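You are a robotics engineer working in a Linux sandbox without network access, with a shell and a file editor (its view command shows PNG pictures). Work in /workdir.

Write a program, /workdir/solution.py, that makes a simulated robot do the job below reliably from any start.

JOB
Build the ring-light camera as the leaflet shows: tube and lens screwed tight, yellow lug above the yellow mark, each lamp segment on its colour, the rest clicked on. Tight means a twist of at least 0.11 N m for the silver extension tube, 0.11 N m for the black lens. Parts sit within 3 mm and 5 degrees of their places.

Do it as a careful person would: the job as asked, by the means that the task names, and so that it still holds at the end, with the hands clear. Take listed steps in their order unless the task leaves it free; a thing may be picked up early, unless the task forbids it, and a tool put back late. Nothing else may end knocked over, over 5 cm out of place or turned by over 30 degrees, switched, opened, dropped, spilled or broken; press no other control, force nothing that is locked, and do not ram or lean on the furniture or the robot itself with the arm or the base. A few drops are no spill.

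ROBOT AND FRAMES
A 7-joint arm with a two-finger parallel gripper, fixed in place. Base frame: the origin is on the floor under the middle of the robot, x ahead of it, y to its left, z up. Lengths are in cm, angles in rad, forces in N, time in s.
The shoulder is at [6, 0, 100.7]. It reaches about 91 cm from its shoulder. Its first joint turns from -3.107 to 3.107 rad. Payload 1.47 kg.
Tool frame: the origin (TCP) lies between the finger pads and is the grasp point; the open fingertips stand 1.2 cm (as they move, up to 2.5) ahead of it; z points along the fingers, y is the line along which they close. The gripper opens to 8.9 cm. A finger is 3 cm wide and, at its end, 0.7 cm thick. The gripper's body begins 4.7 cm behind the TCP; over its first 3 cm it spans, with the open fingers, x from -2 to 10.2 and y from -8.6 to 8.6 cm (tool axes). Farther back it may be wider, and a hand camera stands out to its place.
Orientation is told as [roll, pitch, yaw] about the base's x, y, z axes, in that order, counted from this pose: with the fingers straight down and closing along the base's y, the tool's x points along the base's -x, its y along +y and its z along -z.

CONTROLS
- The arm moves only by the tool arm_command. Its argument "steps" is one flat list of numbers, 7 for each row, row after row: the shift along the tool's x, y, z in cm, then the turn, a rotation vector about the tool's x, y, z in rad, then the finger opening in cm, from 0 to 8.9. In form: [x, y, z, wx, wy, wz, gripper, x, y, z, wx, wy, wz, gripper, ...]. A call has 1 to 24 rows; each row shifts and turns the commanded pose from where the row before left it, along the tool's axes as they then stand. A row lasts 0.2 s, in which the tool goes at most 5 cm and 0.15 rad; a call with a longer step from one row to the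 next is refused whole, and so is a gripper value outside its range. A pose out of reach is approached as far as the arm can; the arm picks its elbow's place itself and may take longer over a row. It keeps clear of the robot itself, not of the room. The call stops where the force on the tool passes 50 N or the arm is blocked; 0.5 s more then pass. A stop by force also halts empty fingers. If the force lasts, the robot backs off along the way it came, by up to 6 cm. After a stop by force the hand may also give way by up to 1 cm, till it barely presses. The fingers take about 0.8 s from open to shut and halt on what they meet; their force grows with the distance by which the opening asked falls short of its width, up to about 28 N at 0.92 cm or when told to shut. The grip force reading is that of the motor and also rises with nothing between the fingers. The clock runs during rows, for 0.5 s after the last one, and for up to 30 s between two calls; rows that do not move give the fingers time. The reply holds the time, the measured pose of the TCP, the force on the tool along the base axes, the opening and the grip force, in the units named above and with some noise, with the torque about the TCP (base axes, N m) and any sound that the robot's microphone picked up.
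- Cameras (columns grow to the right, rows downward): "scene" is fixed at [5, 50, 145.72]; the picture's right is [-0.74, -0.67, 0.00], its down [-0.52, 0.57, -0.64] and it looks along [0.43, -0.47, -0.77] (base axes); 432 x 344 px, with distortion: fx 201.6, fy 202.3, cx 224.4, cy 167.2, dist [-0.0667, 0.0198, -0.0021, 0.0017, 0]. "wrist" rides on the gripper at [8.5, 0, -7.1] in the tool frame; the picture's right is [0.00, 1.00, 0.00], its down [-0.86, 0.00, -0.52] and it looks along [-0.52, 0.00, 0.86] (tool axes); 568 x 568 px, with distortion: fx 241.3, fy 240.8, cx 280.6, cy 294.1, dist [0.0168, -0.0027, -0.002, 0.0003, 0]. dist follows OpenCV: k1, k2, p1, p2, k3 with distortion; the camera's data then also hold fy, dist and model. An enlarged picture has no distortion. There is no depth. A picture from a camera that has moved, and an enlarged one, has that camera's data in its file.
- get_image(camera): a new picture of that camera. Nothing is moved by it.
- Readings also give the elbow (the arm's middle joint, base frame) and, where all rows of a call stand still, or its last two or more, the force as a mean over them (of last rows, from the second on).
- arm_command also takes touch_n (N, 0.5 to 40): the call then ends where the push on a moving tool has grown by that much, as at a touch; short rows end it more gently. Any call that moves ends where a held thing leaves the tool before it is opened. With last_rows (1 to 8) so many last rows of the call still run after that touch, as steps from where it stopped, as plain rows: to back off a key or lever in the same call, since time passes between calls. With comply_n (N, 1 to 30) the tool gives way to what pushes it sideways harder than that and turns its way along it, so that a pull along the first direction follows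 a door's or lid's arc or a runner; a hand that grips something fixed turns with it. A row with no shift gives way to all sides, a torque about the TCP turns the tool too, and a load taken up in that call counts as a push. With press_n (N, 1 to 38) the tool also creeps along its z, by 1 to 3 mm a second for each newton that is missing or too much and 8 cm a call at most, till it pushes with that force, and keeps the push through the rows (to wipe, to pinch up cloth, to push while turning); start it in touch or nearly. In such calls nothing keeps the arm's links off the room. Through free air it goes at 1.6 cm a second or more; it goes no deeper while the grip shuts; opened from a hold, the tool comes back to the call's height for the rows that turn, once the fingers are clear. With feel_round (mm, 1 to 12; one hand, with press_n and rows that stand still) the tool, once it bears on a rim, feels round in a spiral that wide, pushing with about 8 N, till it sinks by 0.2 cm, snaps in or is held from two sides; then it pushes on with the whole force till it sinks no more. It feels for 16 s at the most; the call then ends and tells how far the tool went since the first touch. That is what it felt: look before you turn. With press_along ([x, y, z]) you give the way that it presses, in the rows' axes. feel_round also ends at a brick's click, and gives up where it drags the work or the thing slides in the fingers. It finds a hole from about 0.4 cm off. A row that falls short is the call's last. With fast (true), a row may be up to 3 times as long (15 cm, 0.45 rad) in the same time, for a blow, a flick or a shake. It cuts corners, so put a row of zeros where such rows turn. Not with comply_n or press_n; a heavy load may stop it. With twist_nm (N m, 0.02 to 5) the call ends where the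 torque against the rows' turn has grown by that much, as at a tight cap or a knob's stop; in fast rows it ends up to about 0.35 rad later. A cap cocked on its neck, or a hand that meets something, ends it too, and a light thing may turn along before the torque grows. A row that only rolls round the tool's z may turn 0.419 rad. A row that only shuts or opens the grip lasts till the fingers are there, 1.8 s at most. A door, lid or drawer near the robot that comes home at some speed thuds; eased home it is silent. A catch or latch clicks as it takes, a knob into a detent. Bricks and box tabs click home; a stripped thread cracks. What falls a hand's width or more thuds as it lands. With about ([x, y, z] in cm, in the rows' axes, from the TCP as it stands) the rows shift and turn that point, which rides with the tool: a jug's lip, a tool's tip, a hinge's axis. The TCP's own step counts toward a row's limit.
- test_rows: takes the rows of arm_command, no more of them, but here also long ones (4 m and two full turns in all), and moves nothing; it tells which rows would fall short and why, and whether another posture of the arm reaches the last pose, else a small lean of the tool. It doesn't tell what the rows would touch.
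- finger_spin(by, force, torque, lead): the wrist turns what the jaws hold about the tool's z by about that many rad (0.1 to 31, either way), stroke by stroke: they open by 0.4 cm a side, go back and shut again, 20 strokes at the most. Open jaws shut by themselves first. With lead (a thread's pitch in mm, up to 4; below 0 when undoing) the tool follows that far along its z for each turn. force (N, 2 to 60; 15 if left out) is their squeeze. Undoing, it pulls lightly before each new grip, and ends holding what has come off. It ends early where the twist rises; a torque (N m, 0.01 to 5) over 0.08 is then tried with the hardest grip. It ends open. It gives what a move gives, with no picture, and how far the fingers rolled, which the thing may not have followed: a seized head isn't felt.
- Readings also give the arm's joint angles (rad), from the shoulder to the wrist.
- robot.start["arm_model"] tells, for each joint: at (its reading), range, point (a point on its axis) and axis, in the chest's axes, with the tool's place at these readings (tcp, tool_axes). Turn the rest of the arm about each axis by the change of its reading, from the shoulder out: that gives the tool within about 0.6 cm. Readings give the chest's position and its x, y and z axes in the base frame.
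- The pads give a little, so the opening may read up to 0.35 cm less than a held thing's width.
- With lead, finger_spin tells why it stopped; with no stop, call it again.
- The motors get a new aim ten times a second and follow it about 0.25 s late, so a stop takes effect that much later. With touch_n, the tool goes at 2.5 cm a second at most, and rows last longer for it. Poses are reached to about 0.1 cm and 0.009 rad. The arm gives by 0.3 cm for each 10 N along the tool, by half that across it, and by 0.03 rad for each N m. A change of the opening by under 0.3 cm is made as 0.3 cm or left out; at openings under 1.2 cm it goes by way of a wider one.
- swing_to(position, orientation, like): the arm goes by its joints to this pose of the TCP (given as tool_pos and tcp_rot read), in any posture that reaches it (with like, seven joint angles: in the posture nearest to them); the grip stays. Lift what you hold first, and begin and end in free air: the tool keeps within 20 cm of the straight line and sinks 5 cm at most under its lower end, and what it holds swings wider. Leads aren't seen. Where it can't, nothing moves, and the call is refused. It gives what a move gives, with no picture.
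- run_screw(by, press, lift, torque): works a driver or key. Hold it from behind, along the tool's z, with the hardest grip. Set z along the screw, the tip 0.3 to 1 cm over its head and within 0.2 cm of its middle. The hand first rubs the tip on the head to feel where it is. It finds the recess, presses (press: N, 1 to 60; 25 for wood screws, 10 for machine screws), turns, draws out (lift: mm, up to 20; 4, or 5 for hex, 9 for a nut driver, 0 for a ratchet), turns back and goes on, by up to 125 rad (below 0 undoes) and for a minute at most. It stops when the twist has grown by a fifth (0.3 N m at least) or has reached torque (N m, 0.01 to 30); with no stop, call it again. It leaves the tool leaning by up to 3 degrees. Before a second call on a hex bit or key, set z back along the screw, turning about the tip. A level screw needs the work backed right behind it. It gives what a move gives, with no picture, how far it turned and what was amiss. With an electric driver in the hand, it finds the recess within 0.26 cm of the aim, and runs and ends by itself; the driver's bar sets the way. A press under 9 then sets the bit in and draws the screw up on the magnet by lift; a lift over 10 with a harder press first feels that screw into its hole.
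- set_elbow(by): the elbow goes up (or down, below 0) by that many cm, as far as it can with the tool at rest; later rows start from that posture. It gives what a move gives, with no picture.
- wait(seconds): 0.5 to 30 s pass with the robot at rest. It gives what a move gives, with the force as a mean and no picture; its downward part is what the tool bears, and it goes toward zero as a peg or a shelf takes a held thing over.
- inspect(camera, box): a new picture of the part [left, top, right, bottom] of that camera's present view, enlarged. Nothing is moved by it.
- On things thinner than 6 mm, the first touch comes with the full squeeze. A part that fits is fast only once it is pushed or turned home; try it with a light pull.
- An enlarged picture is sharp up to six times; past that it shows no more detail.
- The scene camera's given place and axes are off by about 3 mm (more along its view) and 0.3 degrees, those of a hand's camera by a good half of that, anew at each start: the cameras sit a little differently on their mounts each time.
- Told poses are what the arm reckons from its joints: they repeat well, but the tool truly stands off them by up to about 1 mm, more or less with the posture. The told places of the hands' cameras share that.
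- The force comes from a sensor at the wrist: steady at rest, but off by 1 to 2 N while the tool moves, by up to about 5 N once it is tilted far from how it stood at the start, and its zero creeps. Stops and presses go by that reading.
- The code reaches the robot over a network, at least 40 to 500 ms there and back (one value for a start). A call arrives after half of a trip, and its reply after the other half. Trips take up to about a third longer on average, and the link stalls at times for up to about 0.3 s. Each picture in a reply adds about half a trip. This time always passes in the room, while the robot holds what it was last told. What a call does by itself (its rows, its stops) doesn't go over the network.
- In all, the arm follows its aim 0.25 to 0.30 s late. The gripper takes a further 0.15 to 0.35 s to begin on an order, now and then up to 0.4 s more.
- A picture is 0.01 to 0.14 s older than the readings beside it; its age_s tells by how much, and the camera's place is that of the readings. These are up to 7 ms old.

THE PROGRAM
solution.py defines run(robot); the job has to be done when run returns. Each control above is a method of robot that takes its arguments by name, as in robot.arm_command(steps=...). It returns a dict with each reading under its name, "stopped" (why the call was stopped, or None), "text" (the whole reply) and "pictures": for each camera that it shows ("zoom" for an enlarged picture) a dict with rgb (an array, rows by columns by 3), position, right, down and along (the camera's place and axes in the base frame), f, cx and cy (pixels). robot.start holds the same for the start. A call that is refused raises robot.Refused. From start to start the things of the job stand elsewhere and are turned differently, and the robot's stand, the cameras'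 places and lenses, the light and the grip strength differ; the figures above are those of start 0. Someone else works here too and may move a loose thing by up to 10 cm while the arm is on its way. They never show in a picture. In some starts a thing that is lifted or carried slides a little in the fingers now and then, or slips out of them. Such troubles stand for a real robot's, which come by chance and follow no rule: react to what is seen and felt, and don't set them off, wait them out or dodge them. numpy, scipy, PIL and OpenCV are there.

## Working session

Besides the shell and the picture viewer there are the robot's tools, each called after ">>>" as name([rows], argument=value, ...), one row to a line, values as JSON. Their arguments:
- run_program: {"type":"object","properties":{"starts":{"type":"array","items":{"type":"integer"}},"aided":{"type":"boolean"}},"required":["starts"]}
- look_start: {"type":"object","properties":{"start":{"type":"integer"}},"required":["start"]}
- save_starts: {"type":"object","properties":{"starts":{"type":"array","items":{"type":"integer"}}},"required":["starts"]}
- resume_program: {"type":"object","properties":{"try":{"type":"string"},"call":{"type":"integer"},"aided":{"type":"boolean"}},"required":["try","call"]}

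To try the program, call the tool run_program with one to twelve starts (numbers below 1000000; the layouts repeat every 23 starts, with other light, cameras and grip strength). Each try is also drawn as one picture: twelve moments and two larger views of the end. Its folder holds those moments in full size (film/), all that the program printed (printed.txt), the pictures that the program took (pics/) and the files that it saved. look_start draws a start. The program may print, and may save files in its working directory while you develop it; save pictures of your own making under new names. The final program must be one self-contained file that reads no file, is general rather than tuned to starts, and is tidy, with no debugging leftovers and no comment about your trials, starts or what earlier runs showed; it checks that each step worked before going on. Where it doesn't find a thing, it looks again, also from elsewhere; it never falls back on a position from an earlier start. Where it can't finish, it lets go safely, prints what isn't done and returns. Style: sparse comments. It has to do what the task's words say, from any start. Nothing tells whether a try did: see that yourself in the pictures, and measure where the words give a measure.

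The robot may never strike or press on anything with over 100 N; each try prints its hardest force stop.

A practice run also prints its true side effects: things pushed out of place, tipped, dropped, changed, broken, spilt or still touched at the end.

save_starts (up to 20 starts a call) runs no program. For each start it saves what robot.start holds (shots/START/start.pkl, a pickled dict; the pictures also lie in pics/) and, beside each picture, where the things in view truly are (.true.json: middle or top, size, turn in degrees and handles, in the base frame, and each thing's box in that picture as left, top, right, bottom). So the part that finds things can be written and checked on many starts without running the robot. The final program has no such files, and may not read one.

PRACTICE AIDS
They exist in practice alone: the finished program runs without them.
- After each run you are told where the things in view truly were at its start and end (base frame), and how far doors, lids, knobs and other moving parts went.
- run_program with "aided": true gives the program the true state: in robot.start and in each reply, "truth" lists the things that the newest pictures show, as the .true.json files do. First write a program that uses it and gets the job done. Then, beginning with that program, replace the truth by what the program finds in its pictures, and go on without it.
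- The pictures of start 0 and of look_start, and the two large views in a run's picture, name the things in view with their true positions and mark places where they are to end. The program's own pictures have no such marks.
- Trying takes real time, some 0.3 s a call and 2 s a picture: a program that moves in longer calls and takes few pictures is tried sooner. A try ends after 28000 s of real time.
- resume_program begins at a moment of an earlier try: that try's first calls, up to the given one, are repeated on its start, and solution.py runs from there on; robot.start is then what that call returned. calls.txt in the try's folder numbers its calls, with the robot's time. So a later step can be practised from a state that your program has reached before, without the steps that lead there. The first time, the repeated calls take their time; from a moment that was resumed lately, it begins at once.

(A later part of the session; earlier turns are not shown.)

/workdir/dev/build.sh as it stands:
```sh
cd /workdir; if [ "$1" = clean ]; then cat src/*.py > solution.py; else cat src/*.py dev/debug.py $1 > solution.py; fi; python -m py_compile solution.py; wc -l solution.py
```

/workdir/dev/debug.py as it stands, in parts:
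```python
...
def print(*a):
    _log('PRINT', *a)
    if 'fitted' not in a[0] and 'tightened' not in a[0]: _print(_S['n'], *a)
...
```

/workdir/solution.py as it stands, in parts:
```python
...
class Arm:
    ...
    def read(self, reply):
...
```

```bash
cd /workdir && cat src/e_arm.py src/f_space.py
```

```text
# ---------------------------------------------------------------- the arm

SHOULDER = np.array([6.0, 0.0, 100.7])
LINKS = np.array([[0, 0, 0], [0, 0, 0], [0, 0, 0], [5.25, 0, 29.3], [-7.75, 0, 34.25], [0, 0, 0], [-7.6, 0, 0]])
HAND_LENGTH = 24.68
UPPER_ARM, FOREARM, WRIST_OFFSET = length(LINKS[[3, 4, 6]])
JOINT_STIFFNESS = np.array([1500, 1500, 1000, 1000, 1000, 800, 800]) * 100.0
LEAST_SPARE, ROLL_LIMIT = 0.7, 2.85
STILL = np.zeros(6)


def posture(tool):
    """Elbow-up joint angles for a tool pose, and the reach that is left over."""
    z = tool[:3, 2]
    upper_bend, fore_bend = np.arctan2(np.abs(LINKS[3:5, 0]), LINKS[3:5, 2])
    fore = unit((tool[:3, 3] - SHOULDER) * [1, 1, 0])
    for _ in range(5):
        out = unit(fore - (fore @ z) * z)
        wrist = tool[:3, 3] - HAND_LENGTH * z - WRIST_OFFSET * out - SHOULDER
        span = np.clip(length(wrist), 8, UPPER_ARM + FOREARM - 1e-3)
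        q1 = np.arctan2(wrist[1], wrist[0])
        q2 = (np.arctan2(np.hypot(*wrist[:2]), wrist[2]) - upper_bend
              - np.arccos((span ** 2 + UPPER_ARM ** 2 - FOREARM ** 2) / (2 * span * UPPER_ARM)))
        q4 = np.arccos((span ** 2 - UPPER_ARM ** 2 - FOREARM ** 2) / (2 * UPPER_ARM * FOREARM)) + upper_bend + fore_bend
        fore = np.array([np.cos(q1) * np.sin(q2 + q4), np.sin(q1) * np.sin(q2 + q4), np.cos(q2 + q4)])
    elbow_axis, wrist_axis = np.array([-np.sin(q1), np.cos(q1), 0]), unit(np.cross(fore, z))
    q5 = np.arctan2(np.cross(elbow_axis, wrist_axis) @ fore, elbow_axis @ wrist_axis)
    q7 = np.arctan2(-out @ tool[:3, 1], out @ tool[:3, 0])
    return np.array([q1, q2, 0, q4, q5, np.arccos(fore @ z), q7]), UPPER_ARM + FOREARM - length(wrist)


def joint_frames(angles):
    """The frames of the seven joints, then that of the tool."""
    frames, pose = [], frame(SHOULDER)
    for i, (link, angle) in enumerate(zip(LINKS, angles)):
        pose = pose @ frame(link, rotation(angle * np.eye(3)[2 - i % 2]))
        frames.append(pose)
    return frames + [pose @ flat(0, 0, HAND_LENGTH, PI)]


def compliance(angles):
    """How the tool gives (cm, rad) under a load (N, N cm) at the TCP, in base axes."""
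    *joints, tool = joint_frames(angles)
    axes = np.array([joint[:3, 2 - i % 2] for i, joint in enumerate(joints)])
    jacobian = np.hstack([np.cross(axes, [tool[:3, 3] - joint[:3, 3] for joint in joints]), axes]).T
    give = np.diag([0.015] * 3 + [0.0003] * 3)
    give[:3, :3] += 0.015 * np.outer(tool[:3, 2], tool[:3, 2])
    return give + jacobian / JOINT_STIFFNESS @ jacobian.T


def fingertip(opening):
    """How far the fingertips stand ahead of the TCP."""
    return np.sqrt(5.5 ** 2 - (opening / 2 - 0.9) ** 2) - 3.0


@lru_cache(maxsize=64)
def hand_shape(opening, with_camera=True):
    tip, half = fingertip(opening), opening / 2
    boxes = [Box(-2.3, 3, -5.3, 5.3, -8, -4.5), Box(-5.8, 3.8, -5.2, 5.2, -20, -7.9)]
    for side in (-1, 1):
        boxes += [Box(-1.55, 1.55, side * (half - 0.03), side * (half + 0.75), tip - 1.2, tip + 0.03),
                  Box(-1.55, 1.55, side * (half - 0.03), side * (half + 1.45), tip - 4.4, tip - 1.05),
                  Box(-1.6, 1.6, side * min(half, 3), side * (half + 3), -5, tip - 3.9),
                  Box(-0.8, 0.8, side * half, side * (5.4 + 0.72 * half), -9, tip - 5.3)]
    return Shape(boxes + [Box(3, 10.7, -1.3, 1.3, -13, -6.4)] * with_camera)


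def tool_axes(heading, lean=0.0):
    """Fingers down, the camera's side towards the heading, the fingers leaning that way too."""
    return rotation((0, 0, heading + PI)) @ DOWNWARD @ rotation((0, lean, 0))


def bearing(point):
    return np.arctan2(point[1] - SHOULDER[1], point[0] - SHOULDER[0])


def reach_to(points):
    return length((points - SHOULDER)[..., :2])


def within_reach(tool):
    inward = -level(bearing(tool[:3, 3]))
    poses = (shifted(tool, distance * inward) for distance in np.arange(0, 60, 0.2))
    return next((pose for pose in poses if posture(pose)[1] > LEAST_SPARE), tool)


class Setback(Exception):
    """Something that another attempt may get past."""


class Misfit(Setback):
    """A part has to be taken up and placed anew."""


class Lost(Exception):
    """Something that ends the job."""


class Arm:
    def __init__(self, robot):
        self.robot = robot
        self.grip = 8.9
        self.least_opening = 0.0
        self.snaps = self.pops = 0
        self.rest_load = np.zeros(6)
        self.read(robot.start)

    def read(self, reply):
        self.pose = frame(reply["tool_pos"], Rotation.from_euler("xyz", reply["tcp_rot"]).as_matrix() @ DOWNWARD)
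        self.angles = np.array(reply["joint angles"])
        self.opening = reply["opening"]
        force = reply.get("mean force", reply["force"])
        self.load = np.r_[force, 100 * np.array(reply["wrist_torque"])] - self.rest_load
        self.snaps += str(reply.get("heard")).count("snap")
        self.pops += str(reply.get("heard")).count("pop")
        if self.least_opening and self.opening < self.least_opening:
            self.least_opening = 0.0
            raise Setback("it slipped out of the fingers")
        return reply["stopped"]

    def rows(self, rows, **options):
        steps = [float(value) for row in rows for value in (*row, self.grip)]
        return self.read(self.robot.arm_command(steps=steps, **options))

    def tare(self):
        self.rows([STILL] * 3)
        self.rest_load, self.load = self.rest_load + self.load, np.zeros(6)

    def fingers(self, opening):
        self.grip = opening
        self.rows([STILL] * 2)

    def swing(self, goal, like=None):
        return self.read(self.robot.swing_to(
            position=goal[:3, 3].tolist(), like=(posture(goal)[0] if like is None else like).tolist(),
            orientation=Rotation.from_matrix(goal[:3, :3] @ DOWNWARD).as_euler("xyz").tolist()))

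    def roll(self, tcp, angle):
        """Turn the upright tool by the last joint; rows would share the turn out and make the TCP wander."""
        self.swing(frame(tcp, tool_axes(yaw_of(self.pose) - angle)), self.angles + angle * np.eye(7)[6])

    def way_to(self, goal):
        """Shift and turn to the goal, in base axes."""
        return np.r_[goal[:3, 3] - self.pose[:3, 3], rotvec(goal[:3, :3] @ self.pose[:3, :3].T)]

    def step(self, way, pace=2.5, rest=0, **options):
        shift, turn = self.pose[:3, :3].T @ way[:3], self.pose[:3, :3].T @ way[3:]
        count = int(np.clip(np.ceil(max(length(shift) / pace, length(turn) / 0.1)), 1, 24 - rest))
        rows = [np.r_[rotation(-turn * i / count) @ shift, turn] / count for i in range(count)]
        return self.rows(rows + [STILL] * rest, **options)

    def glide(self, goal, **options):
        way = self.way_to(goal)
        return self.step(way, **options) if length(way[:3]) > 0.15 or length(way[3:]) > 0.015 else None

    def rise(self, height, **options):
        return self.step(np.r_[height * UP, 0, 0, 0], **options)

    def trim(self, goal, point=(0, 0, 0), within=0.06, tries=4):
        """Bring a point that rides with the tool over its place; the joints move in steps, so try aims close by."""
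        dither = np.random.default_rng(0)
        aim, wanted = np.zeros(6), []
        for attempt in range(tries):
            way = self.way_to(goal)
            miss = carry(goal, point) - carry(self.pose, point)
            if length(miss[:2]) < within * (1 + attempt / 12) and abs(miss[2]) < 0.12 and length(way[3:]) < 0.009:
                return
            wanted.append(aim + way)
            new = np.mean(wanted, 0) + (attempt > 0) * dither.uniform(-1, 1, 6) * [0.02, 0.02, 0.07, 0.003, 0.003, 0]
            self.step(new - aim)
            aim = new

    def bear(self, force, point, advance=0.0):
        """Push straight down on a point (base frame), cancelling the sideways spring of the arm."""
        wanted = np.r_[force * UP, np.cross(point - self.pose[:3, 3], force * UP)]
        way = compliance(self.angles) @ (self.load - wanted)
        self.step(way - np.r_[advance * UP, 0, 0, 0], pace=0.2, rest=3)


def told_pose(picture):
    axes = np.stack([picture["right"], picture["down"], picture["along"]], 1)
    return frame(picture["position"], Rotation.from_matrix(axes).as_matrix())


class Eye:
    """The camera on the hand."""

    def __init__(self, arm):
        picture = arm.robot.start["pictures"]["wrist"]
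        self.arm, self.error = arm, np.eye(4)
        self.mounted = View(picture, inverse(arm.pose) @ told_pose(picture))

    def look(self, bodies=(), point=None, radius=None):
        """The whole view, or the part of it that shows a ball round the point."""
        arm, size = self.arm, np.array(self.mounted.rgb.shape[1::-1])
        arm.rows([STILL])
        box = [0, 0, *size]
        if radius:
            local = carry(inverse(arm.pose), point)
            half = int(np.clip(radius * self.mounted.scale_at(local), size.min() / 12, size.min() / 2))
            middle = np.clip(self.mounted.project(local), half, size - half).astype(int)
            box = [*(middle - half), *(middle + half)]
        picture = arm.robot.inspect(camera="wrist", box=[int(side) for side in box])["pictures"]["zoom"]
        hand = hand_shape(round(arm.opening, 1), False), arm.pose
        return View(picture, told_pose(picture) @ self.error, [hand, *bodies])


# ---------------------------------------------------------------- keeping clear

BENCH = (45, 10), 75
CEILING, CLUTTER_HEIGHT = 109.0, 27.0
WORK_REACH = 65.0
LEANS = np.radians([0, 12, 22, 31, 39, 52, 60, -10, -20, -30, -38])
PAD = np.array(list(product(np.linspace(-1.5, 1.5, 16), [0], np.linspace(-3, 0, 16))))
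FOREARM_HULL, WRIST_HULL = Shape([Ring(0, 4.8, -28, 0)]), Shape([Ring(0, 4.8, -8, 8)])


def arm_hull(tool, angles, opening):
    wrist = joint_frames(angles)[4]
    return [(hand_shape(round(opening, 1)), tool), (FOREARM_HULL, wrist),
            (WRIST_HULL, nudged(wrist, (0, 0, 0, PI / 2, 0, 0)))]


def gaps_to(hull, bodies, far=3.0):
    """How near the hull comes to each of the bodies."""
    gaps = np.full(len(bodies) + 1, far)
    if bodies:
        points = np.vstack([carry(pose, shape.skin) for shape, pose in bodies])
        owner = np.repeat(np.arange(len(bodies)), [len(shape.skin) for shape, _ in bodies])
        for shape, pose in hull:
            local = carry(inverse(pose), points)
            near = ((local > shape.low - far) & (local < shape.high + far)).all(1)
            if near.any():
                np.minimum.at(gaps, owner[near], shape.gap(local[near]))
    return gaps


def signed_distance(mask):
    inside, outside = (cv2.distanceTransform(side.astype(np.uint8), cv2.DIST_L2, 5) for side in (mask, ~mask))
    return np.clip(inside - outside, -200, 200) * CELL


def wide_open(grip):
    return min(grip.width + 1.5, 8.9)


def handy(tool, sideways=0.72):
    """Whether the tool points down steeply enough to work over the bench."""
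    return tool[2, 2] < -0.45 and abs(tool[2, 1]) < -sideways * tool[2, 2] and tool[2, 0] > -0.66


def laid(shape, attitudes, place):
    """Poses in which the shape rests at a place, turned every way."""
    poses = [frame(axes=rotation(yaw * UP) @ axes) for axes, yaw in product(attitudes, circle(12))]
    return [shifted(pose, place - heights(shape, pose).min() * UP) for pose in poses]


def off_bench(tool, opening):
    """The pose, raised a little where the fingers would meet the bench."""
    return shifted(tool, np.clip(TABLE + 0.1 - heights(hand_shape(round(opening, 1)), tool).min(), 0, 2) * UP)


def upright(pose):
    return bool(tilt_of(pose) < 0.05)


def grip_pose(shape, pose, grip, lean, bite):
    """The tool's pose with the middle of the pads' contact on the grip's place; a bite under 1 is shallower."""
    across = pose[:3, :3] @ level(grip.heading + PI / 2)
    ahead = unit(np.cross(across, UP))
    centre, half = carry(pose, (grip.x, grip.y, (grip.low + grip.high) / 2)), (grip.high - grip.low) / 2
    depth = bite * min(half, centre[2] - heights(shape, pose).min() - 0.16)
    axes = tool_axes(0, lean)
    pad = (PAD + fingertip(grip.width) * UP) @ axes.T
    lift = -depth - pad[:, 2].min()
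    middle = pad[pad[:, 2] + lift <= depth + 0.01].mean(0)
    return frame(centre, np.stack([ahead, across, np.cross(ahead, across)], 1)) @ frame((-middle[0], 0, lift), axes)


Plan = namedtuple("Plan", "cost grip hold")


class Space:
    """What stands on the bench, and the grips, places and paths that keep clear of it."""

    def __init__(self, kit):
        self.kit, self.grid = kit, ground_grid(*BENCH, TABLE)
        self.mat = np.ones(self.grid.shape[:2], bool)
        self.clutter, self.failed_grips = signed_distance(~self.mat), []

    def covered(self, bodies, margin):
        return np.min([shape.plan_gap(carry(inverse(pose), self.grid)) for shape, pose in bodies], 0) < margin

    def lookup(self, chart, points):
        cells = (points[..., :2] - self.grid[0, 0, :2]) / CELL
        return sample(chart.astype(np.float32, copy=False), np.clip(cells, 0, len(chart) - 1))

    def chart(self, overhead):
        """Whatever lies behind the mat's near edge and is neither mat nor a part counts as clutter."""
        mat = (np.max(overhead.layers("mat", 0), 0) > 0.5).astype(np.uint8)
        mat = cv2.morphologyEx(mat, cv2.MORPH_OPEN, np.ones((3, 3))) | self.covered(self.kit.bodies(), 1.2)
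        self.mat = cv2.morphologyEx(mat, cv2.MORPH_CLOSE, np.ones((11, 11))) > 0
        behind = [self.lookup(self.mat, SHOULDER + share * (self.grid - SHOULDER)) for share in np.linspace(0.2, 1, 20)]
        self.clutter = signed_distance(~self.mat & (np.max(behind, 0) > 0.5))

    def clutter_gap(self, hull):
        """Clutter is taken to be tall and to lean back a little."""
        points = np.vstack([carry(pose, shape.skin[::3]) for shape, pose in hull])
        height = points[:, 2] - TABLE
        return np.maximum(0.25 * height - self.lookup(self.clutter, points), height - CLUTTER_HEIGHT).min()

    def strain(self, tool, opening, part):
        """How awkward a pose of the tool at a part is; infinite where it can't be taken."""
        if not handy(tool):
            return np.inf
        angles, spare = posture(tool)[0], posture(shifted(tool, 2 * UP))[1]
        if spare < LEAST_SPARE or abs(angles[6]) > ROLL_LIMIT or abs(angles[4]) > 1.7 or angles[5] < 0.2:
            return np.inf
        hull, bodies = arm_hull(tool, angles, opening), self.kit.bodies(part)
        gaps = gaps_to(hull, bodies)
        hand, near = carry(tool, hull[0][0].skin), [body for body, gap in zip(bodies, gaps) if 0 < gap < 1]
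        if min(gaps.min(), hand[:, 2].min() - TABLE) < 0.05 or (near and gap_from(near, hand).min() < 0.05):
            return np.inf
        crowding = (np.maximum(2 - np.r_[gaps, self.clutter_gap(hull)], 0) ** 2).sum()
        return crowding + 1.5 / spare + 0.04 * angles[6] ** 2 + angles[4] ** 2 + 3 * (PI - tilt_of(tool))

    def easiest(self, part, goals, hold, opening):
        """Of several poses for a held part, the one that strains least, and that strain."""
        costs = [self.strain(off_bench(goal @ inverse(hold), opening), opening, part) for goal in goals]
        return int(np.argmin(costs)), min(costs)

    def pickups(self, part, pose, to_fit=False):
        """The ways to grip a part that lies at this pose, the easiest first."""
        grips = [grip for grip in part.rest.grips if grip.fits or not to_fit]
        ways = product(grips, LEANS, (1, 0.3))
        if to_fit and part not in self.kit.pillars:
            ways = product(grips * upright(pose), [0], [1])
        plans = []
        for grip, lean, bite in ways:
            tool = grip_pose(part.shape, pose, grip, lean, bite)
            cost = self.strain(tool, wide_open(grip), part) + 20 * (1 - bite) + 0.3 * (not grip.fits)
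            cost += 30 * sum(np.allclose(tool, failed, 0, [0.12, 0.12, 0.12, 0.5]) for failed in self.failed_grips)
            plans.append(Plan(cost, grip, inverse(tool) @ pose))
        return sorted((plan for plan in plans if plan.cost < np.inf), key=lambda plan: plan.cost)

    def plan(self, part, pickups, goals):
        """The best of the pickups for bringing the part to one of the goals."""
        best = Plan(np.inf, None, None)
        for cost, grip, hold in pickups:
            if cost < best.cost:
                cost += self.easiest(part, goals, hold, grip.width + 0.9)[1]
            if cost < best.cost:
                best = Plan(cost, grip, hold)
        return best

    def free_spots(self, part, lie, reserved=()):
        """Poses on the bare mat within easy reach, the roomiest and nearest first."""
        room = signed_distance(self.mat & ~self.covered([*self.kit.bodies(part), *reserved], 0))
        places = self.grid[::5, ::5].reshape(-1, 3)
        places = places[(np.abs(reach_to(places) - 50) < 21) & (self.lookup(room, places) > 2)]
        trip = length(places - part.pose[:3, 3]) + length(places - self.kit.base.pose[:3, 3])
        farthest, widest = (62, 3) if upright(part.pose) else (50, 8)
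        spots = []
        for pose in laid(part.shape, [lie], (0, 0, 0)):
            gap = self.lookup(room, places[:, None] + carry(pose, part.shape.skin[::2])).min(1)
            cost = 0.04 * trip + 0.15 * np.maximum(reach_to(places) - farthest, 0) - np.minimum(gap, widest)
            spots += [(cost[i], pose, places[i]) for i in np.flatnonzero(gap > 0.8)]
        return (shifted(pose, place) for _, pose, place in sorted(spots, key=lambda spot: spot[0])[:1500])

    def prospect(self, part, spot, goals, better):
        """The strain of going on from a spot: to one of the goals, or else to a better way of lying."""
        cost = self.plan(part, self.pickups(part, spot, True), goals or [spot]).cost
        if cost == np.inf and better:
            cost = self.plan(part, self.pickups(part, spot), laid(part.shape, better, (*spot[:2, 3], TABLE))).cost
        return cost

    def relocation(self, part, pickups, goals=(), reserved=()):
        """A pickup and a spot for it, with the part as near to upright as the hand can turn it."""
        for better, rank in zip([[], *part.rest.lies], part.rest.lies):
            ways = [(plan, lie) for plan, lie in product(pickups, rank) if handy(frame(axes=lie) @ inverse(plan.hold), 0.4)]
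            for plan, lie in ways[:4]:
                spots = ((self.easiest(part, [spot], plan.hold, wide_open(plan.grip))[1], spot)
                         for spot in self.free_spots(part, lie, reserved))
                options = [(cost + self.prospect(part, spot, goals, better) + 0.03 * i, spot)
                           for i, (cost, spot) in zip(range(50), (each for each in spots if each[0] < np.inf))]
                cost, spot = min(options, key=lambda option: option[0], default=(np.inf, None))
                if cost < np.inf:
                    return plan, spot
        return None, None

    def fallen(self, part):
        """The pose at which a part that drops straight down first meets something."""
        skin, bodies = carry(part.pose, part.shape.skin), self.kit.bodies(part)
        drops = np.linspace(0, skin[:, 2].min() - TABLE, 200)
        hits = (drop for drop in drops if gap_from(bodies, skin - drop * UP).min() < -0.1)
        return shifted(part.pose, -next(hits, drops[-1]) * UP)

    def on_mat(self, points):
        """How far inside the mat's edge the points lie."""
        return self.lookup(signed_distance(self.mat), points)

    def suspects(self, views, part, point, count):
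        """Places round a point where something unknown may lie, the oddest first."""
        places = np.vstack([ground_grid(point, 24, z, 1).reshape(-1, 3) for z in TABLE + np.arange(1, 17)])
        gaps = gap_from(views[0].blockers[1:], places)
        places = places[(gaps > 0) & (np.minimum(gaps, places[:, 2] - TABLE) < 2.1) & (self.on_mat(places) > -1)]
        odd = [np.where(view.sees(places), sample(view.oddness(0.5 * part.shape.size, self.on_mat), view.project(places)), 9)
               for view in views]
        least, second = np.sort(odd, 0)[:2]
        promise = least * (second < 9) / (1 + length(places - point) / 20)
        for _ in range(count):
            best = places[promise.argmax()]
            promise[length(places - best) < 3.5] = 0
            yield best

    def districts(self, point):
        """Places from which to search all of the mat that is within reach, the nearest first."""
        places = self.grid[::80, ::80].reshape(-1, 3)
        places = places[(self.on_mat(places) > -5) & (np.abs(reach_to(places) - 55) < 30)]
        return places[np.argsort(length(places - point))]

    def slide_inward(self, part):
        """The poses along which to slide a part into reach, and the loose parts that are in the way."""
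        room, options = signed_distance(self.mat), []
        others = [other for other in self.kit.on_bench() if other is not part and other.pose is not None]
        for angle in bearing(part.pose[:3, 3]) + np.radians(np.arange(-60, 61, 10)):
            way = -np.arange(0.5, 25, 0.5)[:, None] * level(angle)
            near = np.flatnonzero(reach_to(part.pose[:3, 3] + way) < WORK_REACH - 1.3)
            if len(near):
                poses = [shifted(part.pose, shift) for shift in way[:near[0] + 1]]
                gaps = gaps_to([(part.shape, pose) for pose in poses], [(other.shape, other.pose) for other in others])
                blockers = [other for other, gap in zip(others, gaps) if gap < 1.0]
                edge = self.lookup(room, carry(poses[-1], part.shape.skin)).min()
                cost = 0.3 * len(poses) + 4 * len(blockers) + ((3 - np.clip([*gaps, edge], 1, 3)) ** 2).sum()
                options.append((cost + 99 * (self.kit.holder in blockers or edge < 0.5), poses, blockers))
        return min(options, key=lambda option: option[0])[1:]

    def passable(self, stops, opening, cargo):
        bodies = self.kit.bodies(cargo)
        postures = [posture(stop)[0] for stop in stops]
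        for first, last in zip(postures, postures[1:]):
            for angles in np.linspace(first, last, 2 + int(np.abs(last - first) @ [30, 20, 0, 20, 8, 8, 5])):
                tool = joint_frames(angles)[-1]
                hull = arm_hull(tool, angles, opening)
                if cargo:
                    hull.append((cargo.shape, shifted(tool @ cargo.place, -0.1 * cargo.shape.height * UP)))
                lowest = min(heights(*body).min() for body in hull) - TABLE
                if min(lowest, gaps_to(hull, bodies).min(), self.clutter_gap(hull)) < 1.8:
                    return False
        return True

    def route(self, start, goal, opening, cargo):
        """Poses to swing through, as low as the things on the way allow."""
        for height in [*np.arange(min(start[2, 3], goal[2, 3]), CEILING, 1.5), CEILING]:
            first, last = (within_reach(shifted(end, max(height - end[2, 3], 0) * UP)) for end in (start, goal))
            middle = joint_frames((posture(first)[0] + posture(last)[0]) / 2)[-1]
            inward = -np.clip(reach_to(middle[:3, 3]) - 35, 0, 12) * level(bearing(middle[:3, 3]))
            short = abs(bearing(first[:3, 3]) - bearing(last[:3, 3])) < 1.1
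            for stops in ([first, last] if short else [first, middle, last], [first, shifted(middle, inward), last]):
                if self.passable(stops, opening, cargo):
                    return stops
        return stops
```

```bash
cd /workdir && cat src/g_worker.py
```

```text
# ---------------------------------------------------------------- looking for parts and moving them

# Bearing (degrees), distance and lean (degrees) of the hand.
SURVEYS = ([(-32, 49, 25), (3, 49, 25), (38, 49, 25), (73, 49, 25)],
           [(90, 56, 28), (55, 56, 28), (20, 56, 28), (-15, 56, 28), (-50, 56, 28), (-25, 38, 8), (20, 38, 8), (65, 38, 8)])
OPEN = 8.9


class Worker:
    def __init__(self, robot):
        self.arm, self.kit = Arm(robot), Kit()
        self.eye, self.space = Eye(self.arm), Space(self.kit)
        self.taken = None

    @property
    def cargo(self):
        return next((part for part in self.kit.parts if part.support is self.arm), None)

    def travel(self, goal):
        arm, goal = self.arm, within_reach(goal)
        first, *stops = self.space.route(arm.pose, goal, max(arm.opening, arm.grip), self.cargo)
        if arm.glide(first) or any(arm.swing(stop) for stop in stops) or arm.glide(goal):
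            raise Setback("the arm was stopped on its way")

    def vantage(self, point):
        """A pose with the camera nearly straight over the point."""
        for lean in np.radians([15, 25, 35, 45]):
            axes = tool_axes(bearing(point), lean)
            ray = tool_axes(bearing(point), lean - 0.21)[:, 2]
            eye = point + ray * (TABLE + 30 - point[2]) / ray[2]
            tool = frame(eye - axes @ self.eye.mounted.pose[:3, 3], axes)
            if posture(tool)[1] > 5:
                break
        return tool

    def look_at(self, part, margin=1.0):
        shape = part.shape
        return self.eye.look(self.kit.bodies(part), carry(part.pose, 0.6 * shape.height * UP),
                             np.hypot(shape.radius, 0.4 * shape.height) + margin)

    def survey(self, stops):
        views = []
        for heading, distance, lean in stops:
            heading = np.radians(heading)
            self.travel(frame(SHOULDER + distance * level(heading) + 6 * UP, tool_axes(heading, np.radians(lean))))
            views.append(self.eye.look([(self.cargo.shape, self.cargo.pose)] if self.cargo else []))
        overhead, loose = Overhead(views, *BENCH), self.kit.on_bench()
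        for part in loose:
            pose, score = overhead.search(part.rest)
            if part.pose is None or (part is not self.kit.holder and score > 0.35):
                part.put(pose)
            overhead.rule_out(part.shape, part.pose)
        self.space.chart(overhead)

    def glance(self, point):
        """Look down on a place and update the parts round it; returns those that were recognised."""
        self.travel(self.vantage(point))
        view = self.eye.look()
        hand, overhead, seen = view.blockers, Overhead([view], point, 24), []
        near = [part for part in self.kit.on_bench() if length(part.pose[:3, 3] - point) < 22]
        for part in self.kit.on_bench():
            if part in near:
                pose, score = overhead.search(part.rest)
                if part is self.kit.holder:
                    pose = part.pose
                view.blockers = hand + self.kit.bodies(part)
                pose, share = refine([view], part.shape, pose, [0.5, 0.5, 0, 0, 0, min(part.rest.period, 0.2)], 0.5)
                if score + share > 1.15:
                    part.put(pose)
                    seen.append(part)
            overhead.rule_out(part.shape, part.pose)
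        return seen

    def views_of(self, part, place, radius=None):
        """Views of a place from three sides, in search of a part."""
        bodies, views = self.kit.bodies(*(rider for rider in self.kit.parts if part in rider.stack)), []
        for turn in (1.3, PI, -1.3):
            self.travel(self.vantage(place + 10 * level(bearing(place) + turn)))
            views.append(self.eye.look(bodies, place, radius))
        return views

    def identify(self, part, centre):
        """Whether the part lies near the centre, any way up; a doubtful match gets a second look."""
        pose = shifted(part.pose, centre - part.middle)
        for enough in (0.75, 0.48):
            views = self.views_of(part, carry(pose, part.shape.middle), part.shape.size + 3)
            pose, share = recognise(views, part, pose)
            if not 0.35 < share < enough:
                break
        if share >= enough:
            part.settle(way_round(views, part.shape, pose))
        return share >= enough

    def track_down(self, part, point, count):
        suspects = self.space.suspects(self.views_of(part, np.r_[point[:2], TABLE]), part, point, count)
        return any(self.identify(part, centre) for centre in suspects)

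    def find(self, part):
        """Look where it was, then round about, then all over the bench."""
        footing = part.stack[-1]
        if not part.astray and (self.kit.base in part.stack[1:] or footing in self.glance(footing.pose[:3, 3])):
            return
        if self.identify(part, part.middle) or self.track_down(part, part.middle, 7):
            return
        if not part.astray:
            self.survey(SURVEYS[1])
            if footing in self.glance(footing.pose[:3, 3]):
                return
        if not any(self.track_down(part, point, 2) for point in self.space.districts(part.middle)):
            raise Lost(f"the {part.name} is nowhere to be seen")

    def calibrate(self):
        """Look at the base from four sides to learn how the camera really sits on the hand."""
        base, views = self.kit.base, []
        self.find(base)
        for turn in np.linspace(2.3, -2.3, 4):
            self.travel(frame(base.pose[:3, 3] + 14 * UP, tool_axes(bearing(base.pose[:3, 3]) + turn)))
            views.append(self.look_at(base))
        error, pose, share = mount_error(views, base.shape, base.pose)
        if share < 0.72:
            raise Setback("the views of the base disagree")
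        self.eye.error = self.eye.error @ error
        base.put(pose)

    def measure(self, part):
        pivot, tilt, turn = frame(part.middle), 0.02 * part.astray, min(part.rest.period + part.astray, 0.05)
        pose, share = hunt(self.look_at(part), part.shape, part.pose,
                           [0.3, 0.3, 0.05, tilt, tilt, turn], [1.5, 1.5, 0, 0, 0, 3 * turn], pivot)
        if share < 0.45 or abs(pose[2, 3] - part.pose[2, 3]) > 0.4:
            part.astray = True
            raise Setback(f"the {part.name} is not where it was")
        part.put(pose, part.support)

    def measure_hold(self, part):
        """A held part can slide and swivel between the pads; returns whether it was made out."""
        pads, turn = self.arm.pose @ frame((0, 0, 1.8)), min(part.rest.period, 0.02)
        roam = [2, 0.2, min(part.shape.height, 3.5), 0, 0.3, 8 * turn]
        pose, share = hunt(self.look_at(part, 1.3), part.shape, part.pose, [0.3, 0.1, 0.3, 0.01, 0.08, turn], roam, pads)
        if share > 0.45:
            part.put(pose, self.arm)
        return share > 0.45

    def grasp(self, part, plan):
        arm, tool = self.arm, part.pose @ inverse(plan.hold)
        way = unit(UP - tool[2, 1] * tool[:3, 1])
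        clear = heights(part.shape, part.pose).max() - heights(hand_shape(plan.grip.width), tool).min() + 0.7
        self.travel(shifted(tool, clear * way + 3 * UP))
        arm.fingers(wide_open(plan.grip))
        self.measure(part)
        tool = part.pose @ inverse(plan.hold)
        self.space.failed_grips.append(tool)
        arm.glide(shifted(tool, clear * way), touch_n=6)
        if arm.glide(tool, pace=0.4, touch_n=5) and length(arm.way_to(tool)[:3]) > 0.2:
            part.astray = True
            raise Setback("the fingers met something")
        arm.trim(tool)
        arm.fingers(0)
        if not -0.95 < arm.opening - plan.grip.width < 0.25:
            raise Setback("the fingers missed it")
        self.space.failed_grips.pop()
        self.taken, part.astray = (plan.grip, part.pose), False
        part.put(part.pose, arm)
        arm.least_opening = arm.opening - 0.7

    def release(self, part, support=None):
        arm = self.arm
        part.put(part.pose, support)
        arm.least_opening = 0.0
        arm.fingers(min(arm.opening + 1.25, OPEN))

    def withdraw(self, part):
        arm = self.arm
        depth = heights(part.shape, part.pose).max() - heights(hand_shape(round(arm.opening, 1)), arm.pose).min()
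        arm.rise(2.0, pace=0.7)
        arm.glide(within_reach(shifted(arm.pose, depth * UP)))

    def set_down(self, part, spot):
        arm = self.arm
        self.travel(shifted(off_bench(spot @ inverse(part.place), arm.opening), 3.5 * UP))
        sure = self.measure_hold(part)
        if not arm.glide(shifted(off_bench(spot @ inverse(part.place), arm.opening), 0.8 * UP), touch_n=4):
            arm.rise(-1.2, pace=0.15, touch_n=2.5)
        self.release(part)
        part.astray = not (sure and upright(spot) and abs(part.pose[2, 3] - TABLE) < 0.4)
        part.put(spot)
        self.withdraw(part)

    def set_aside(self, part, goals=(), reserved=()):
        """Move a part, with any grip that reaches it, to where the hand gets at it better."""
        plan, spot = self.space.relocation(part, self.space.pickups(part, part.pose), goals, reserved)
        if plan is None:
            raise Setback(f"there is no way to move the {part.name}")
        self.grasp(part, plan)
        self.arm.rise(2.5, pace=0.7)
        self.set_down(part, spot)

    def unload(self):
        part, (grip, origin) = self.cargo, self.taken
        plan, spot = self.space.relocation(part, [Plan(0, grip, part.place)])
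        self.set_down(part, spot if plan else origin)

    def draw_base_near(self):
        """Screwing and fitting need the hand upright, which it can only be so far out."""
        arm, base = self.arm, self.kit.base
        if base.astray:
            self.find(base)
        for _ in range(6):
            if reach_to(base.pose[:3, 3]) < WORK_REACH:
                return
            poses, blockers = self.space.slide_inward(base)
            for part in blockers:
                self.find(part)
                self.set_aside(part, reserved=[(base.shape, pose) for pose in poses[::-3]])
            if not blockers:
                plan = self.space.plan(base, self.space.pickups(base, base.pose), poses[-1:])
                if plan.grip is None:
                    raise Lost("the base is out of reach")
                self.grasp(base, plan)
                arm.step(np.r_[poses[-1][:2, 3] - base.pose[:2, 3], 0, 0, 0, 0], pace=0.4, rest=2)
                arm.bear(0, arm.pose[:3, 3])
                self.release(base)
                base.put(poses[-1])
                self.withdraw(base)
            self.find(base)
        raise Lost("the base is out of reach")
```

```bash
cd /workdir && cat src/h_job.py
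```

```text
# ---------------------------------------------------------------- the job

SEATED, TIGHT, ENOUGH = 5.5, 17.5, 14.0
CAMERA_TOP = 5.4

# A part, its seat on the support, how it is fastened, how far over the seat its foot meets the rim and comes to rest,
# and the opening with which the fingertips bear on its top.
Step = namedtuple("Step", "part support seat fastening rim rest push")


class Builder(Worker):
    def __init__(self, robot):
        super().__init__(robot)
        self.fitted, self.faults, self.pockets, self.pops_mended = [], [], {}, 0

    def steps(self):
        kit, base = self.kit, self.kit.base
        yield Step(kit.camera, base, flat(0, 0, 1.8), "click", 0.8, 0.15, 2.3)
        yield Step(kit.tube, base, flat(0, 0, 5.8), "screw", 0.45, 0.42, None)
        yield Step(kit.lens, base, flat(0, 0, 7.8), "screw", 0.45, 0.42, None)
        yield Step(kit.filter, base, flat(0, 0, 11.8), "click", 0.6, 0.15, 3.4)
        for pillar, x in zip(kit.pillars, sorted((-POST_X, POST_X), key=lambda x: -reach_to(carry(base.pose, (x, 0, 0))))):
            yield Step(pillar, base, flat(x, 0, 1.7), "click", 1.1, 0.15, 0.0)
        yield Step(kit.housing, base, flat(0, 0, 12.6), None, 1.5, 0.3, None)
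        self.persist("reading the housing's colours", self.read_pockets)
        for colour, angle in self.pockets.items():
            seat = flat(0, 0, 0.4, angle) @ flat(-ARC_X, 0, 0)
            yield Step(kit.segments[colour], kit.housing, seat, None, 0.7, 0.25, None)
        yield Step(kit.diffuser, kit.housing, flat(0, 0, 0.4), "click", 1.1, 0.3, 7.0)

    def read_pockets(self):
        housing, colours = self.kit.housing, list(self.kit.segments)
        self.travel(self.vantage(housing.pose[:3, 3]))
        view = self.eye.look()
        patches = [carry(housing.pose, arc(4.3, 0.4, 0, a - 0.3, a + 0.3)[:, :3]) for a in POCKETS]
        shares = [{colour: sample(view.paints[colour], view.project(patch)).mean() for colour in colours}
                  for patch in patches]
        order = max(permutations(colours), key=lambda order: sum(map(dict.get, shares, order)))
        if sorted(map(dict.get, shares, order))[1] < 0.3:
            raise Setback("they don't show")
        self.pockets = dict(zip(order, POCKETS))

    def seats(self, step, lift=0.0):
        turns = np.arange(0, 2 * PI - 0.01, step.part.rest.period or PI / 6)
        return [step.support.pose @ step.seat @ flat(0, 0, lift, turn) for turn in turns]

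    def in_seat(self, step, pose, lift):
        off, period = inverse(self.seats(step)[0]) @ pose, step.part.rest.period
        return (length(off[:2, 3]) < 0.25 and -0.28 < off[2, 3] < lift + 0.28
                and max(tilt_of(off), period and abs(wrap(yaw_of(off), period))) < 0.07)

    def fetch(self, step):
        """Take the part in a grip from which it can be fitted, unless it has fallen into its seat."""
        part = step.part
        for _ in range(6):
            self.find(part)
            if part.astray and self.in_seat(step, part.pose, step.rest):
                part.astray = False
                return part.put(part.pose, step.support)
            goals = self.seats(step, step.rest + 0.1)
            plan = self.space.plan(part, self.space.pickups(part, part.pose, to_fit=True), goals)
            if plan.grip:
                self.grasp(part, plan)
                return self.arm.rise(2.5, pace=0.7)
            self.set_aside(part, goals)
        raise Lost(f"no grip suits the {part.name}")

    def offer(self, step):
        """Lower the held part until it rests in its seat, looking again whenever it stops short."""
        arm, part = self.arm, step.part
        for attempt in range(4):
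            index, strain = self.space.easiest(part, self.seats(step, step.rest + 0.3), part.place, arm.opening + 0.9)
            if strain == np.inf:
                self.unload()
                raise Setback("it has shifted too far in the fingers")
            hover = within_reach(self.seats(step, step.rim + 2 + part.shape.height / 8)[index] @ inverse(part.place))
            if length(arm.way_to(hover)) > 0.3:
                self.travel(hover)
            self.measure(step.support)
            if not self.measure_hold(part):
                raise Setback("it sits askew in the fingers")
            seat = self.seats(step)[index]
            above = shifted(seat, (step.rim + 0.35) * UP + 0.1 * (attempt > 1) * level(2.5 * attempt))
            if not arm.glide(above @ inverse(part.place), touch_n=5):
                arm.trim(above @ inverse(part.place), part.place[:3, 3], 0.025, 12)
                arm.tare()
                if self.sink(part, seat[2, 3] + step.rest):
                    return
            arm.rise(step.rim + 1.0, pace=0.5)
        raise Setback("it doesn't go into its seat")

    def sink(self, part, height):
        arm = self.arm
        for force in (4, 7, 0):
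            if arm.load[2] < 2.5:
                arm.rise(height - part.pose[2, 3] - 0.5, pace=0.12, touch_n=2.5)
            if part.pose[2, 3] < height + 0.15:
                return part.pose[2, 3] > height - 0.45
            arm.bear(force, part.pose[:3, 3])
        return False

    def lacks_click(self, step):
        return self.arm.snaps - self.arm.pops < sum(each.fastening == "click" for each in [*self.fitted, step])

    def press(self, step, point, forces):
        for force in forces:
            if self.lacks_click(step) and (force < 16 or self.arm.load[2] > 3):
                self.arm.bear(force, point)
        self.arm.bear(0, point)

    def push_top(self, step, pushed, turn):
        """Press on a part's top with the fingertips."""
        arm, part = self.arm, pushed.part
        top = carry(self.seats(pushed)[0], part.shape.height * UP)
        axes = [tool_axes(yaw_of(arm.pose) + yaw, lean) for yaw in circle(12) for lean in LEANS[:3]]
        tools = [frame(top - fingertip(pushed.push) * each[:, 2], each) for each in axes]
        tool = min(tools, key=lambda tool: self.space.strain(shifted(tool, 0.3 * UP), pushed.push, part)
                   + 0.5 * abs(abs(posture(tool)[0][6] - arm.angles[6]) - turn))
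        if length(arm.way_to(tool) * [1, 1, 0, 1, 1, 1]) > 0.5:
            self.travel(shifted(tool, 2.5 * UP))
        arm.fingers(pushed.push)
        arm.glide(shifted(tool, UP))
        arm.tare()
        arm.rise(-1.4, pace=0.15, touch_n=2.5)
        self.press(step, top, (8, 15, 21, 26, 30, 34))
        arm.rise(2.2)

    def push_corners(self, step):
        """A camera that has popped loose is drawn up by what is screwed on it, then pushed home by its corners."""
        arm, base = self.arm, self.kit.base
        heading = bearing(base.middle) + wrap(yaw_of(base.pose) + PI / 4 - bearing(base.middle), PI / 2)
        tool = inverse(base.pose) @ frame(carry(base.pose, (CAMERA_TOP + fingertip(4.3)) * UP), tool_axes(heading))
        self.travel(shifted(base.pose @ tool, 9 * UP))
        arm.fingers(5.2)
        self.measure(base)
        above = shifted(base.pose @ tool, 0.9 * UP)
        if arm.glide(above, pace=0.4, touch_n=4):
            raise Setback("the fingers met something")
        arm.trim(above)
        arm.tare()
        arm.fingers(0)
        arm.rise(0.45, pace=0.1, touch_n=7)
        arm.fingers(4.3)
        arm.rise(-2, pace=0.15, touch_n=2.5)
        self.press(step, base.middle, (8, 15, 21, 25, 28))
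        arm.fingers(5.2)
        arm.rise(9, pace=0.7)

    def secure(self, step):
        """Press until each click fit has been heard to snap, and again where one has popped."""
        for turn in (0, 0, 1):
            if self.lacks_click(step) and step.fastening == "click":
                self.push_top(step, step, turn)
            for earlier in reversed(self.fitted):
                if self.lacks_click(step) and self.arm.pops > self.pops_mended:
                    if earlier.part in self.kit.pillars:
                        self.push_top(step, earlier, turn)
                    elif earlier.part is self.kit.camera and step.fastening == "screw":
                        self.push_corners(step)
        while self.lacks_click(step) and self.arm.pops > self.pops_mended:
            self.faults.append("pushing home a click fit that popped loose")
            self.arm.pops -= 1
        if self.lacks_click(step):
            raise Misfit("no click was heard")
        self.pops_mended = self.arm.pops

    def screw(self, step):
        """Turn it down in strokes with a light grip that gives way to side forces, then tighten it."""
        arm, grip = self.arm, step.part.rest.grips[0]
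        tcp = carry(self.seats(step)[0], (grip.low + fingertip(grip.width) + 0.3) * UP)
        if length(arm.pose[:3, 3] - tcp) > 1.5:
            self.travel(frame(tcp + 5 * UP, tool_axes(bearing(tcp))))
            arm.fingers(wide_open(grip))
            arm.rise(-5, pace=0.4, touch_n=5)
        for _ in range(7):
            arm.roll(tcp, -2.6 - arm.angles[6])
            arm.tare()
            arm.fingers(grip.width + 0.1)
            arm.fingers(grip.width - 0.4)
            if abs(arm.opening - grip.width) > 0.25:
                step.part.astray = True
                raise Misfit("it is not on its thread")
            while arm.angles[6] < 2.0 and arm.load[5] < SEATED:
                tcp += 0.025 * (arm.load[:3] - UP)
                arm.roll(tcp, 0.4)
            twist = self.tighten() if arm.load[5] >= SEATED else 0.0
            arm.fingers(grip.width + 1.0)
            if twist - arm.load[5] > ENOUGH:
                print(f"{step.part.name}: tightened to {(twist - arm.load[5]) / 100:.2f} N m")
                return self.withdraw(step.part)
        raise Misfit("the thread doesn't take")

    def tighten(self):
        arm = self.arm
        arm.fingers(0)
        for _ in range(12):
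            if arm.load[5] < TIGHT:
                arm.rows([(0, 0, 0, 0, 0, 0.03), STILL, STILL])
        twist = arm.load[5]
        arm.bear(0, arm.pose[:3, 3])
        return twist

    def check(self, step, lift=0.0):
        """See that the part lies in its seat, or by lift over it where it has yet to be pressed home."""
        part, spin = step.part, min(step.part.rest.period, 0.03)
        for turn in (1.2, -1.2, None):
            seat = min(self.seats(step, lift), key=lambda seat: abs(wrap(yaw_of(seat) - yaw_of(part.pose))))
            part.put(seat, step.support)
            slack = np.array([0.2, 0.2, 0.2, 0.03, 0.03, spin])
            view = self.look_at(part)
            pose, share = hunt(view, part.shape, seat, slack, 5 * slack, seat)
            if share > 0.5 and self.in_seat(step, way_round([view], part.shape, pose), lift):
                return
            if turn:
                top = carry(seat, part.shape.height * UP)
                self.travel(frame(top + 6 * UP, tool_axes(bearing(top) + turn)))
                self.measure(step.support)
        part.astray = bool(lift) or not step.fastening
        raise (Misfit if part.astray else Setback)("it doesn't sit in its place")

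    def place(self, step):
        part = step.part
        if not self.cargo:
            self.fetch(step)
        if self.cargo:
            self.offer(step)
            if part in self.kit.pillars:
                self.press(step, part.pose[:3, 3], (8, 15, 21, 25))
            self.release(part, step.support)
            if step.fastening != "screw":
                self.withdraw(part)
            if step.fastening == "click" and self.lacks_click(step):
                self.check(step, step.rest)

    def fit(self, step, done):
        if step.support.astray:
            step.support.astray, self.kit.base.astray = False, True
            self.find(self.kit.base)
        try:
            for stage in [self.place, *[self.screw] * (step.fastening == "screw"), self.secure, self.check][len(done):]:
                done.append(stage(step))
        except Misfit:
            done.clear()
            raise
        self.fitted.append(step)

    def recover(self):
        arm, part = self.arm, self.cargo
        if part and not arm.least_opening:
            part.put(self.space.fallen(part))
            part.astray = True
        if not self.cargo:
            arm.fingers(min(arm.opening + 1.25, OPEN))
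        arm.glide(within_reach(shifted(arm.pose, 4 * UP)), pace=0.7)

    def persist(self, what, action, *arguments):
        for attempt in range(8):
            try:
                if attempt:
                    self.recover()
                if self.cargo and self.cargo not in self.kit.pillars:
                    self.unload()
                return action(*arguments)
            except (Setback, self.arm.robot.Refused) as setback:
                print(f"{what}: {setback}")
        raise Lost(f"{what} failed again and again")

    def build(self):
        self.arm.rise(SHOULDER[2] + 6 - self.arm.pose[2, 3])
        self.persist("looking round", self.survey, SURVEYS[0])
        self.persist("checking the camera", self.calibrate)
        self.persist("drawing the base near", self.draw_base_near)
        for step in self.steps():
            self.persist(f"fitting the {step.part.name}", self.fit, step, [])
            print(f"{step.part.name}: fitted")

    def stand_clear(self):
        if self.cargo:
            self.unload()
        heading = bearing(self.arm.pose[:3, 3])
        self.travel(frame(SHOULDER + 38 * level(heading) + 6 * UP, tool_axes(heading, 0.3)))

    def left_to_do(self):
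        done = [self.kit.base, self.kit.holder] + [step.part for step in self.fitted]
        return self.faults + [f"fitting the {part.name}" for part in self.kit.parts if part not in done]


def run(robot):
    builder = Builder(robot)
    for stage in (builder.build, lambda: builder.persist("standing clear", builder.stand_clear)):
        try:
            stage()
        except Lost as reason:
            print(f"Stopped: {reason}.")
    left = builder.left_to_do()
    print(f"Not done: {', '.join(left)}." if left else "The ring-light camera is built.")
```

```bash
cd /workdir && sh dev/build.sh clean && awk 'length>120{print FILENAME": "FNR": "length}' src/*.py; python -m pyflakes solution.py 2>&1 | head; python - <<'E'
import ast,re,collections
src=open('/workdir/solution.py').read()
t=ast.parse(src)
names=collections.Counter(re.findall(r'[A-Za-z_][A-Za-z_0-9]*',src))
for n in ast.walk(t):
    if isinstance(n,(ast.FunctionDef,ast.ClassDef)) and names[n.name]<2: print('unused def',n.name)
    if isinstance(n,ast.Name) and isinstance(n.ctx,ast.Store) and names[n.id]<2: print('unused var',n.id)
    if isinstance(n,ast.Attribute) and isinstance(n.ctx,ast.Store) and names[n.attr]<2: print('unused attr',n.attr)
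E
cat dev/sm.py; cat dev/debug.py; ls runs | tail -14; ls runs/045_start72 runs/045_start72/pics | head -40
```

```text
1679 solution.py
src/c_parts.py: 27: 124
src/f_space.py: 175: 124
src/f_space.py: 202: 125
src/g_worker.py: 7: 124
src/g_worker.py: 140: 121
src/h_job.py: 24: 123
python3.13: No module named pyflakes
unused def run
import sys,glob,re,collections
from ov import *
ims=[]
for d in sorted(glob.glob(f'/workdir/runs/{sys.argv[1]}_start*')):
    L=open(d+'/log.txt').read();W=np.array([[int(x) for x in m.split()] for m in re.findall(r'W \[([^\]]*)\]',L)])
    heard=collections.Counter(re.findall(r'HEARD (.*?) (?:STOP|$)',L,re.M))
    q=sorted((float(c),a[:12],b[:4]) for a,b,c in re.findall(r'FIT (\w+) (\w+) .* q ([\d.]+)',L))
    print(d.split('start')[1],re.findall(r'tightened to ([\d.]+)',L),dict(heard),'F',np.abs(W[:,:2]).max(),W[:,2].max(),W[:,2].min(),'Tz',np.abs(W[:,5]).max(),'miss',[m[:7] for m in re.findall(r'sink (.*) False',L)],*q[0])
    R=Run(d.split('/')[-1].replace('start',''));hs=[f for f in R.S['fits'] if f['shape']=='HOUSING' and f['who']=='check'];ss=[f for f in R.S['fits'] if f['shape']=='SEGMENT' and f['who']=='check']
    if hs and ss:
        g=ground_grid((0,0),9.5,.8,.095)
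        for n in (min(i for i in R.looks if i>hs[-1]['n']),ss[-1]['n']):
            v=R.view(n);ims.append(sample(v.rgb,v.project(carry(hs[-1]['pose'],g)))[25:-25,:,::-1].astype(np.uint8))
ims+=[ims[0]*0]*(-len(ims)%6);cv2.imwrite('/tmp/a.png',np.vstack([np.hstack(ims[i:i+6]) for i in range(0,len(ims),6)]))


# ---- development logging
import pickle, sys, time, traceback
np.set_printoptions(precision=2, suppress=True, linewidth=200)
_F = open('log.txt', 'w'); _S = dict(n=0, t=0, pic=0, looks=[], fits=[]); _print = print
def _log(*a): _print(f"{_S['n']:4d} {_S['t']:6.1f}", *a, file=_F, flush=True)
def print(*a):
    _log('PRINT', *a)
    if 'fitted' not in a[0] and 'tightened' not in a[0]: _print(_S['n'], *a)
_read = Arm.read
def _r(self, reply):
    st = [f.name for f in traceback.extract_stack()[:-1] if f.name not in ('rows', 'step', 'persist', 'build', 'run', '<genexpr>', '_w', '_f')][-3:]
    _S['n'] += reply is not self.robot.start; _S['t'] = reply['t']
    try: return _read(self, reply)
    finally:
        _log('  ', '.'.join(st), self.pose[:3, 3], 'W', self.load.round(0).astype(int), 'op', self.opening, 'q7 %.2f' % self.angles[6],
             ('HEARD ' + str(reply['heard'])) if reply.get('heard') else '', ('STOP ' + reply['stopped'][:110]) if reply['stopped'] else '')
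Arm.read = _r
_look = Eye.look
def _l(self, *a, **k):
    v = _look(self, *a, **k); _S['n'] += 1; _S['pic'] += 1; v.no = _S['n']
    _S['looks'].append(dict(n=v.no, pose=v.pose, f=v.f, middle=v.middle, tool=self.arm.pose, opening=self.arm.opening,
                            bodies=[(_name(s), p) for s, p in v.blockers[1:]]))
    return v
Eye.look = _l
def _name(shape): return [k for k, s in globals().items() if s is shape][0]
_hunt = hunt
def hunt(view, shape, pose, slack, roam, pivot):
    t = time.process_time(); p, q = _hunt(view, shape, pose, slack, roam, pivot); d = inverse(pivot) @ p @ inverse(pose) @ pivot
    who = traceback.extract_stack()[-2].name
    _log('FIT', who, _name(shape), p[:3, 3], '%.1f' % np.degrees(yaw_of(p)), 'd', d[:3, 3], np.degrees(rotvec(d[:3, :3])).round(1), 'q %.2f' % q, '%.1fs' % (time.process_time() - t))
    _S['fits'].append(dict(n=view.no, who=who, shape=_name(shape), start=pose, pose=p, q=q, slack=slack, roam=roam, pivot=pivot))
    return p, q
_rec = recognise
def recognise(views, part, centre):
    t = time.process_time(); p, q = _rec(views, part, centre)
    _log('REC', part.name, 'from', carry(centre, part.shape.middle), 'middle', carry(p, part.shape.middle), 'tilt %.0f q %.2f %.1fs' % (np.degrees(tilt_of(p)), q, time.process_time() - t))
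    _S.setdefault('recs', []).append(dict(ns=[v.no for v in views], part=part.name, centre=centre, pose=p, q=q))
    return p, q
_fit = Builder.fit
def _f(self, step, done):
    k, a = self.kit, self.arm
    _S.setdefault('states', {})[_S['n']] = dict(
        parts=[('arm' if p.support is a else p.support and p.support.name, p.place, p.astray) for p in k.parts], error=self.eye.error,
        mat=np.packbits(self.space.mat), clutter=np.packbits(self.space.clutter > 0), fitted=len(self.fitted), pockets=self.pockets, done=list(done),
        arm=(a.grip, a.least_opening, a.snaps, a.pops, a.rest_load), mended=self.pops_mended, taken=self.taken and (tuple(self.taken[0]), self.taken[1]))
    _log('STATE', step.part.name); return _fit(self, step, done)
Builder.fit = _f
def _wrap(cls, name, show):
    f = getattr(cls, name)
    def _w(self, *a, **k):
        r = f(self, *a, **k); _log('##', name, show(self, r, *a)); return r
    setattr(cls, name, _w)
def _at(p): return f'{p.name}@{p.pose[0, 3]:.1f},{p.pose[1, 3]:.1f},{np.degrees(yaw_of(p.pose)):.0f}'
_wrap(Worker, 'survey', lambda s, r, *a: [_at(p) for p in s.kit.on_bench()])
_wrap(Worker, 'glance', lambda s, r, *a: [_at(p) for p in r])
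_wrap(Worker, 'calibrate', lambda s, r: (s.eye.error[:3, 3], 1e3 * rotvec(s.eye.error[:3, :3])))
_wrap(Builder, 'sink', lambda s, r, part, h: f'{part.name} {r} over rest {part.pose[2, 3] - h:.2f}')
_wrap(Space, 'relocation', lambda s, r, part, *a: r[0] and 'lean %.0f -> %.0f, tilt %.0f -> %.0f at %s cost %.1f' % (
    *np.degrees(np.arcsin([(p @ inverse(r[0].hold))[2, 0] for p in (part.pose, r[1])])), np.degrees(tilt_of(part.pose)), np.degrees(tilt_of(r[1])), r[1][:2, 3], r[0].cost))
_run = run
def run(robot):
    _ins = robot.inspect
    def ins(**k):
        r = _ins(**k); _S.setdefault('truth', {})[_S['n'] + 1] = r.get('truth'); return r
    robot.inspect = ins
    try: _run(robot)
    finally:
        pickle.dump(_S, open('log.pkl', 'wb')); _print('calls', _S['n'], 't', _S['t'])
043_start63
044_start65
045_start72
045_start73
045_start74
045_start75
045_start76
045_start77
045_start78
045_start79
045_start80
045_start81
045_start82
045_start83
runs/045_start72:
calls.txt
film
film.png
log.pkl
log.txt
pics
printed.txt
solution.py

runs/045_start72/pics:
000_scene.json
000_scene.png
000_wrist.json
000_wrist.png
005_zoom.json
005_zoom.png
009_zoom.json
009_zoom.png
013_zoom.json
013_zoom.png
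017_zoom.json
017_zoom.png
022_zoom.json
022_zoom.png
026_zoom.json
026_zoom.png
030_zoom.json
030_zoom.png
033_zoom.json
033_zoom.png
037_zoom.json
037_zoom.png
041_zoom.json
041_zoom.png
046_zoom.json
046_zoom.png
059_zoom.json
059_zoom.png
062_zoom.json
```

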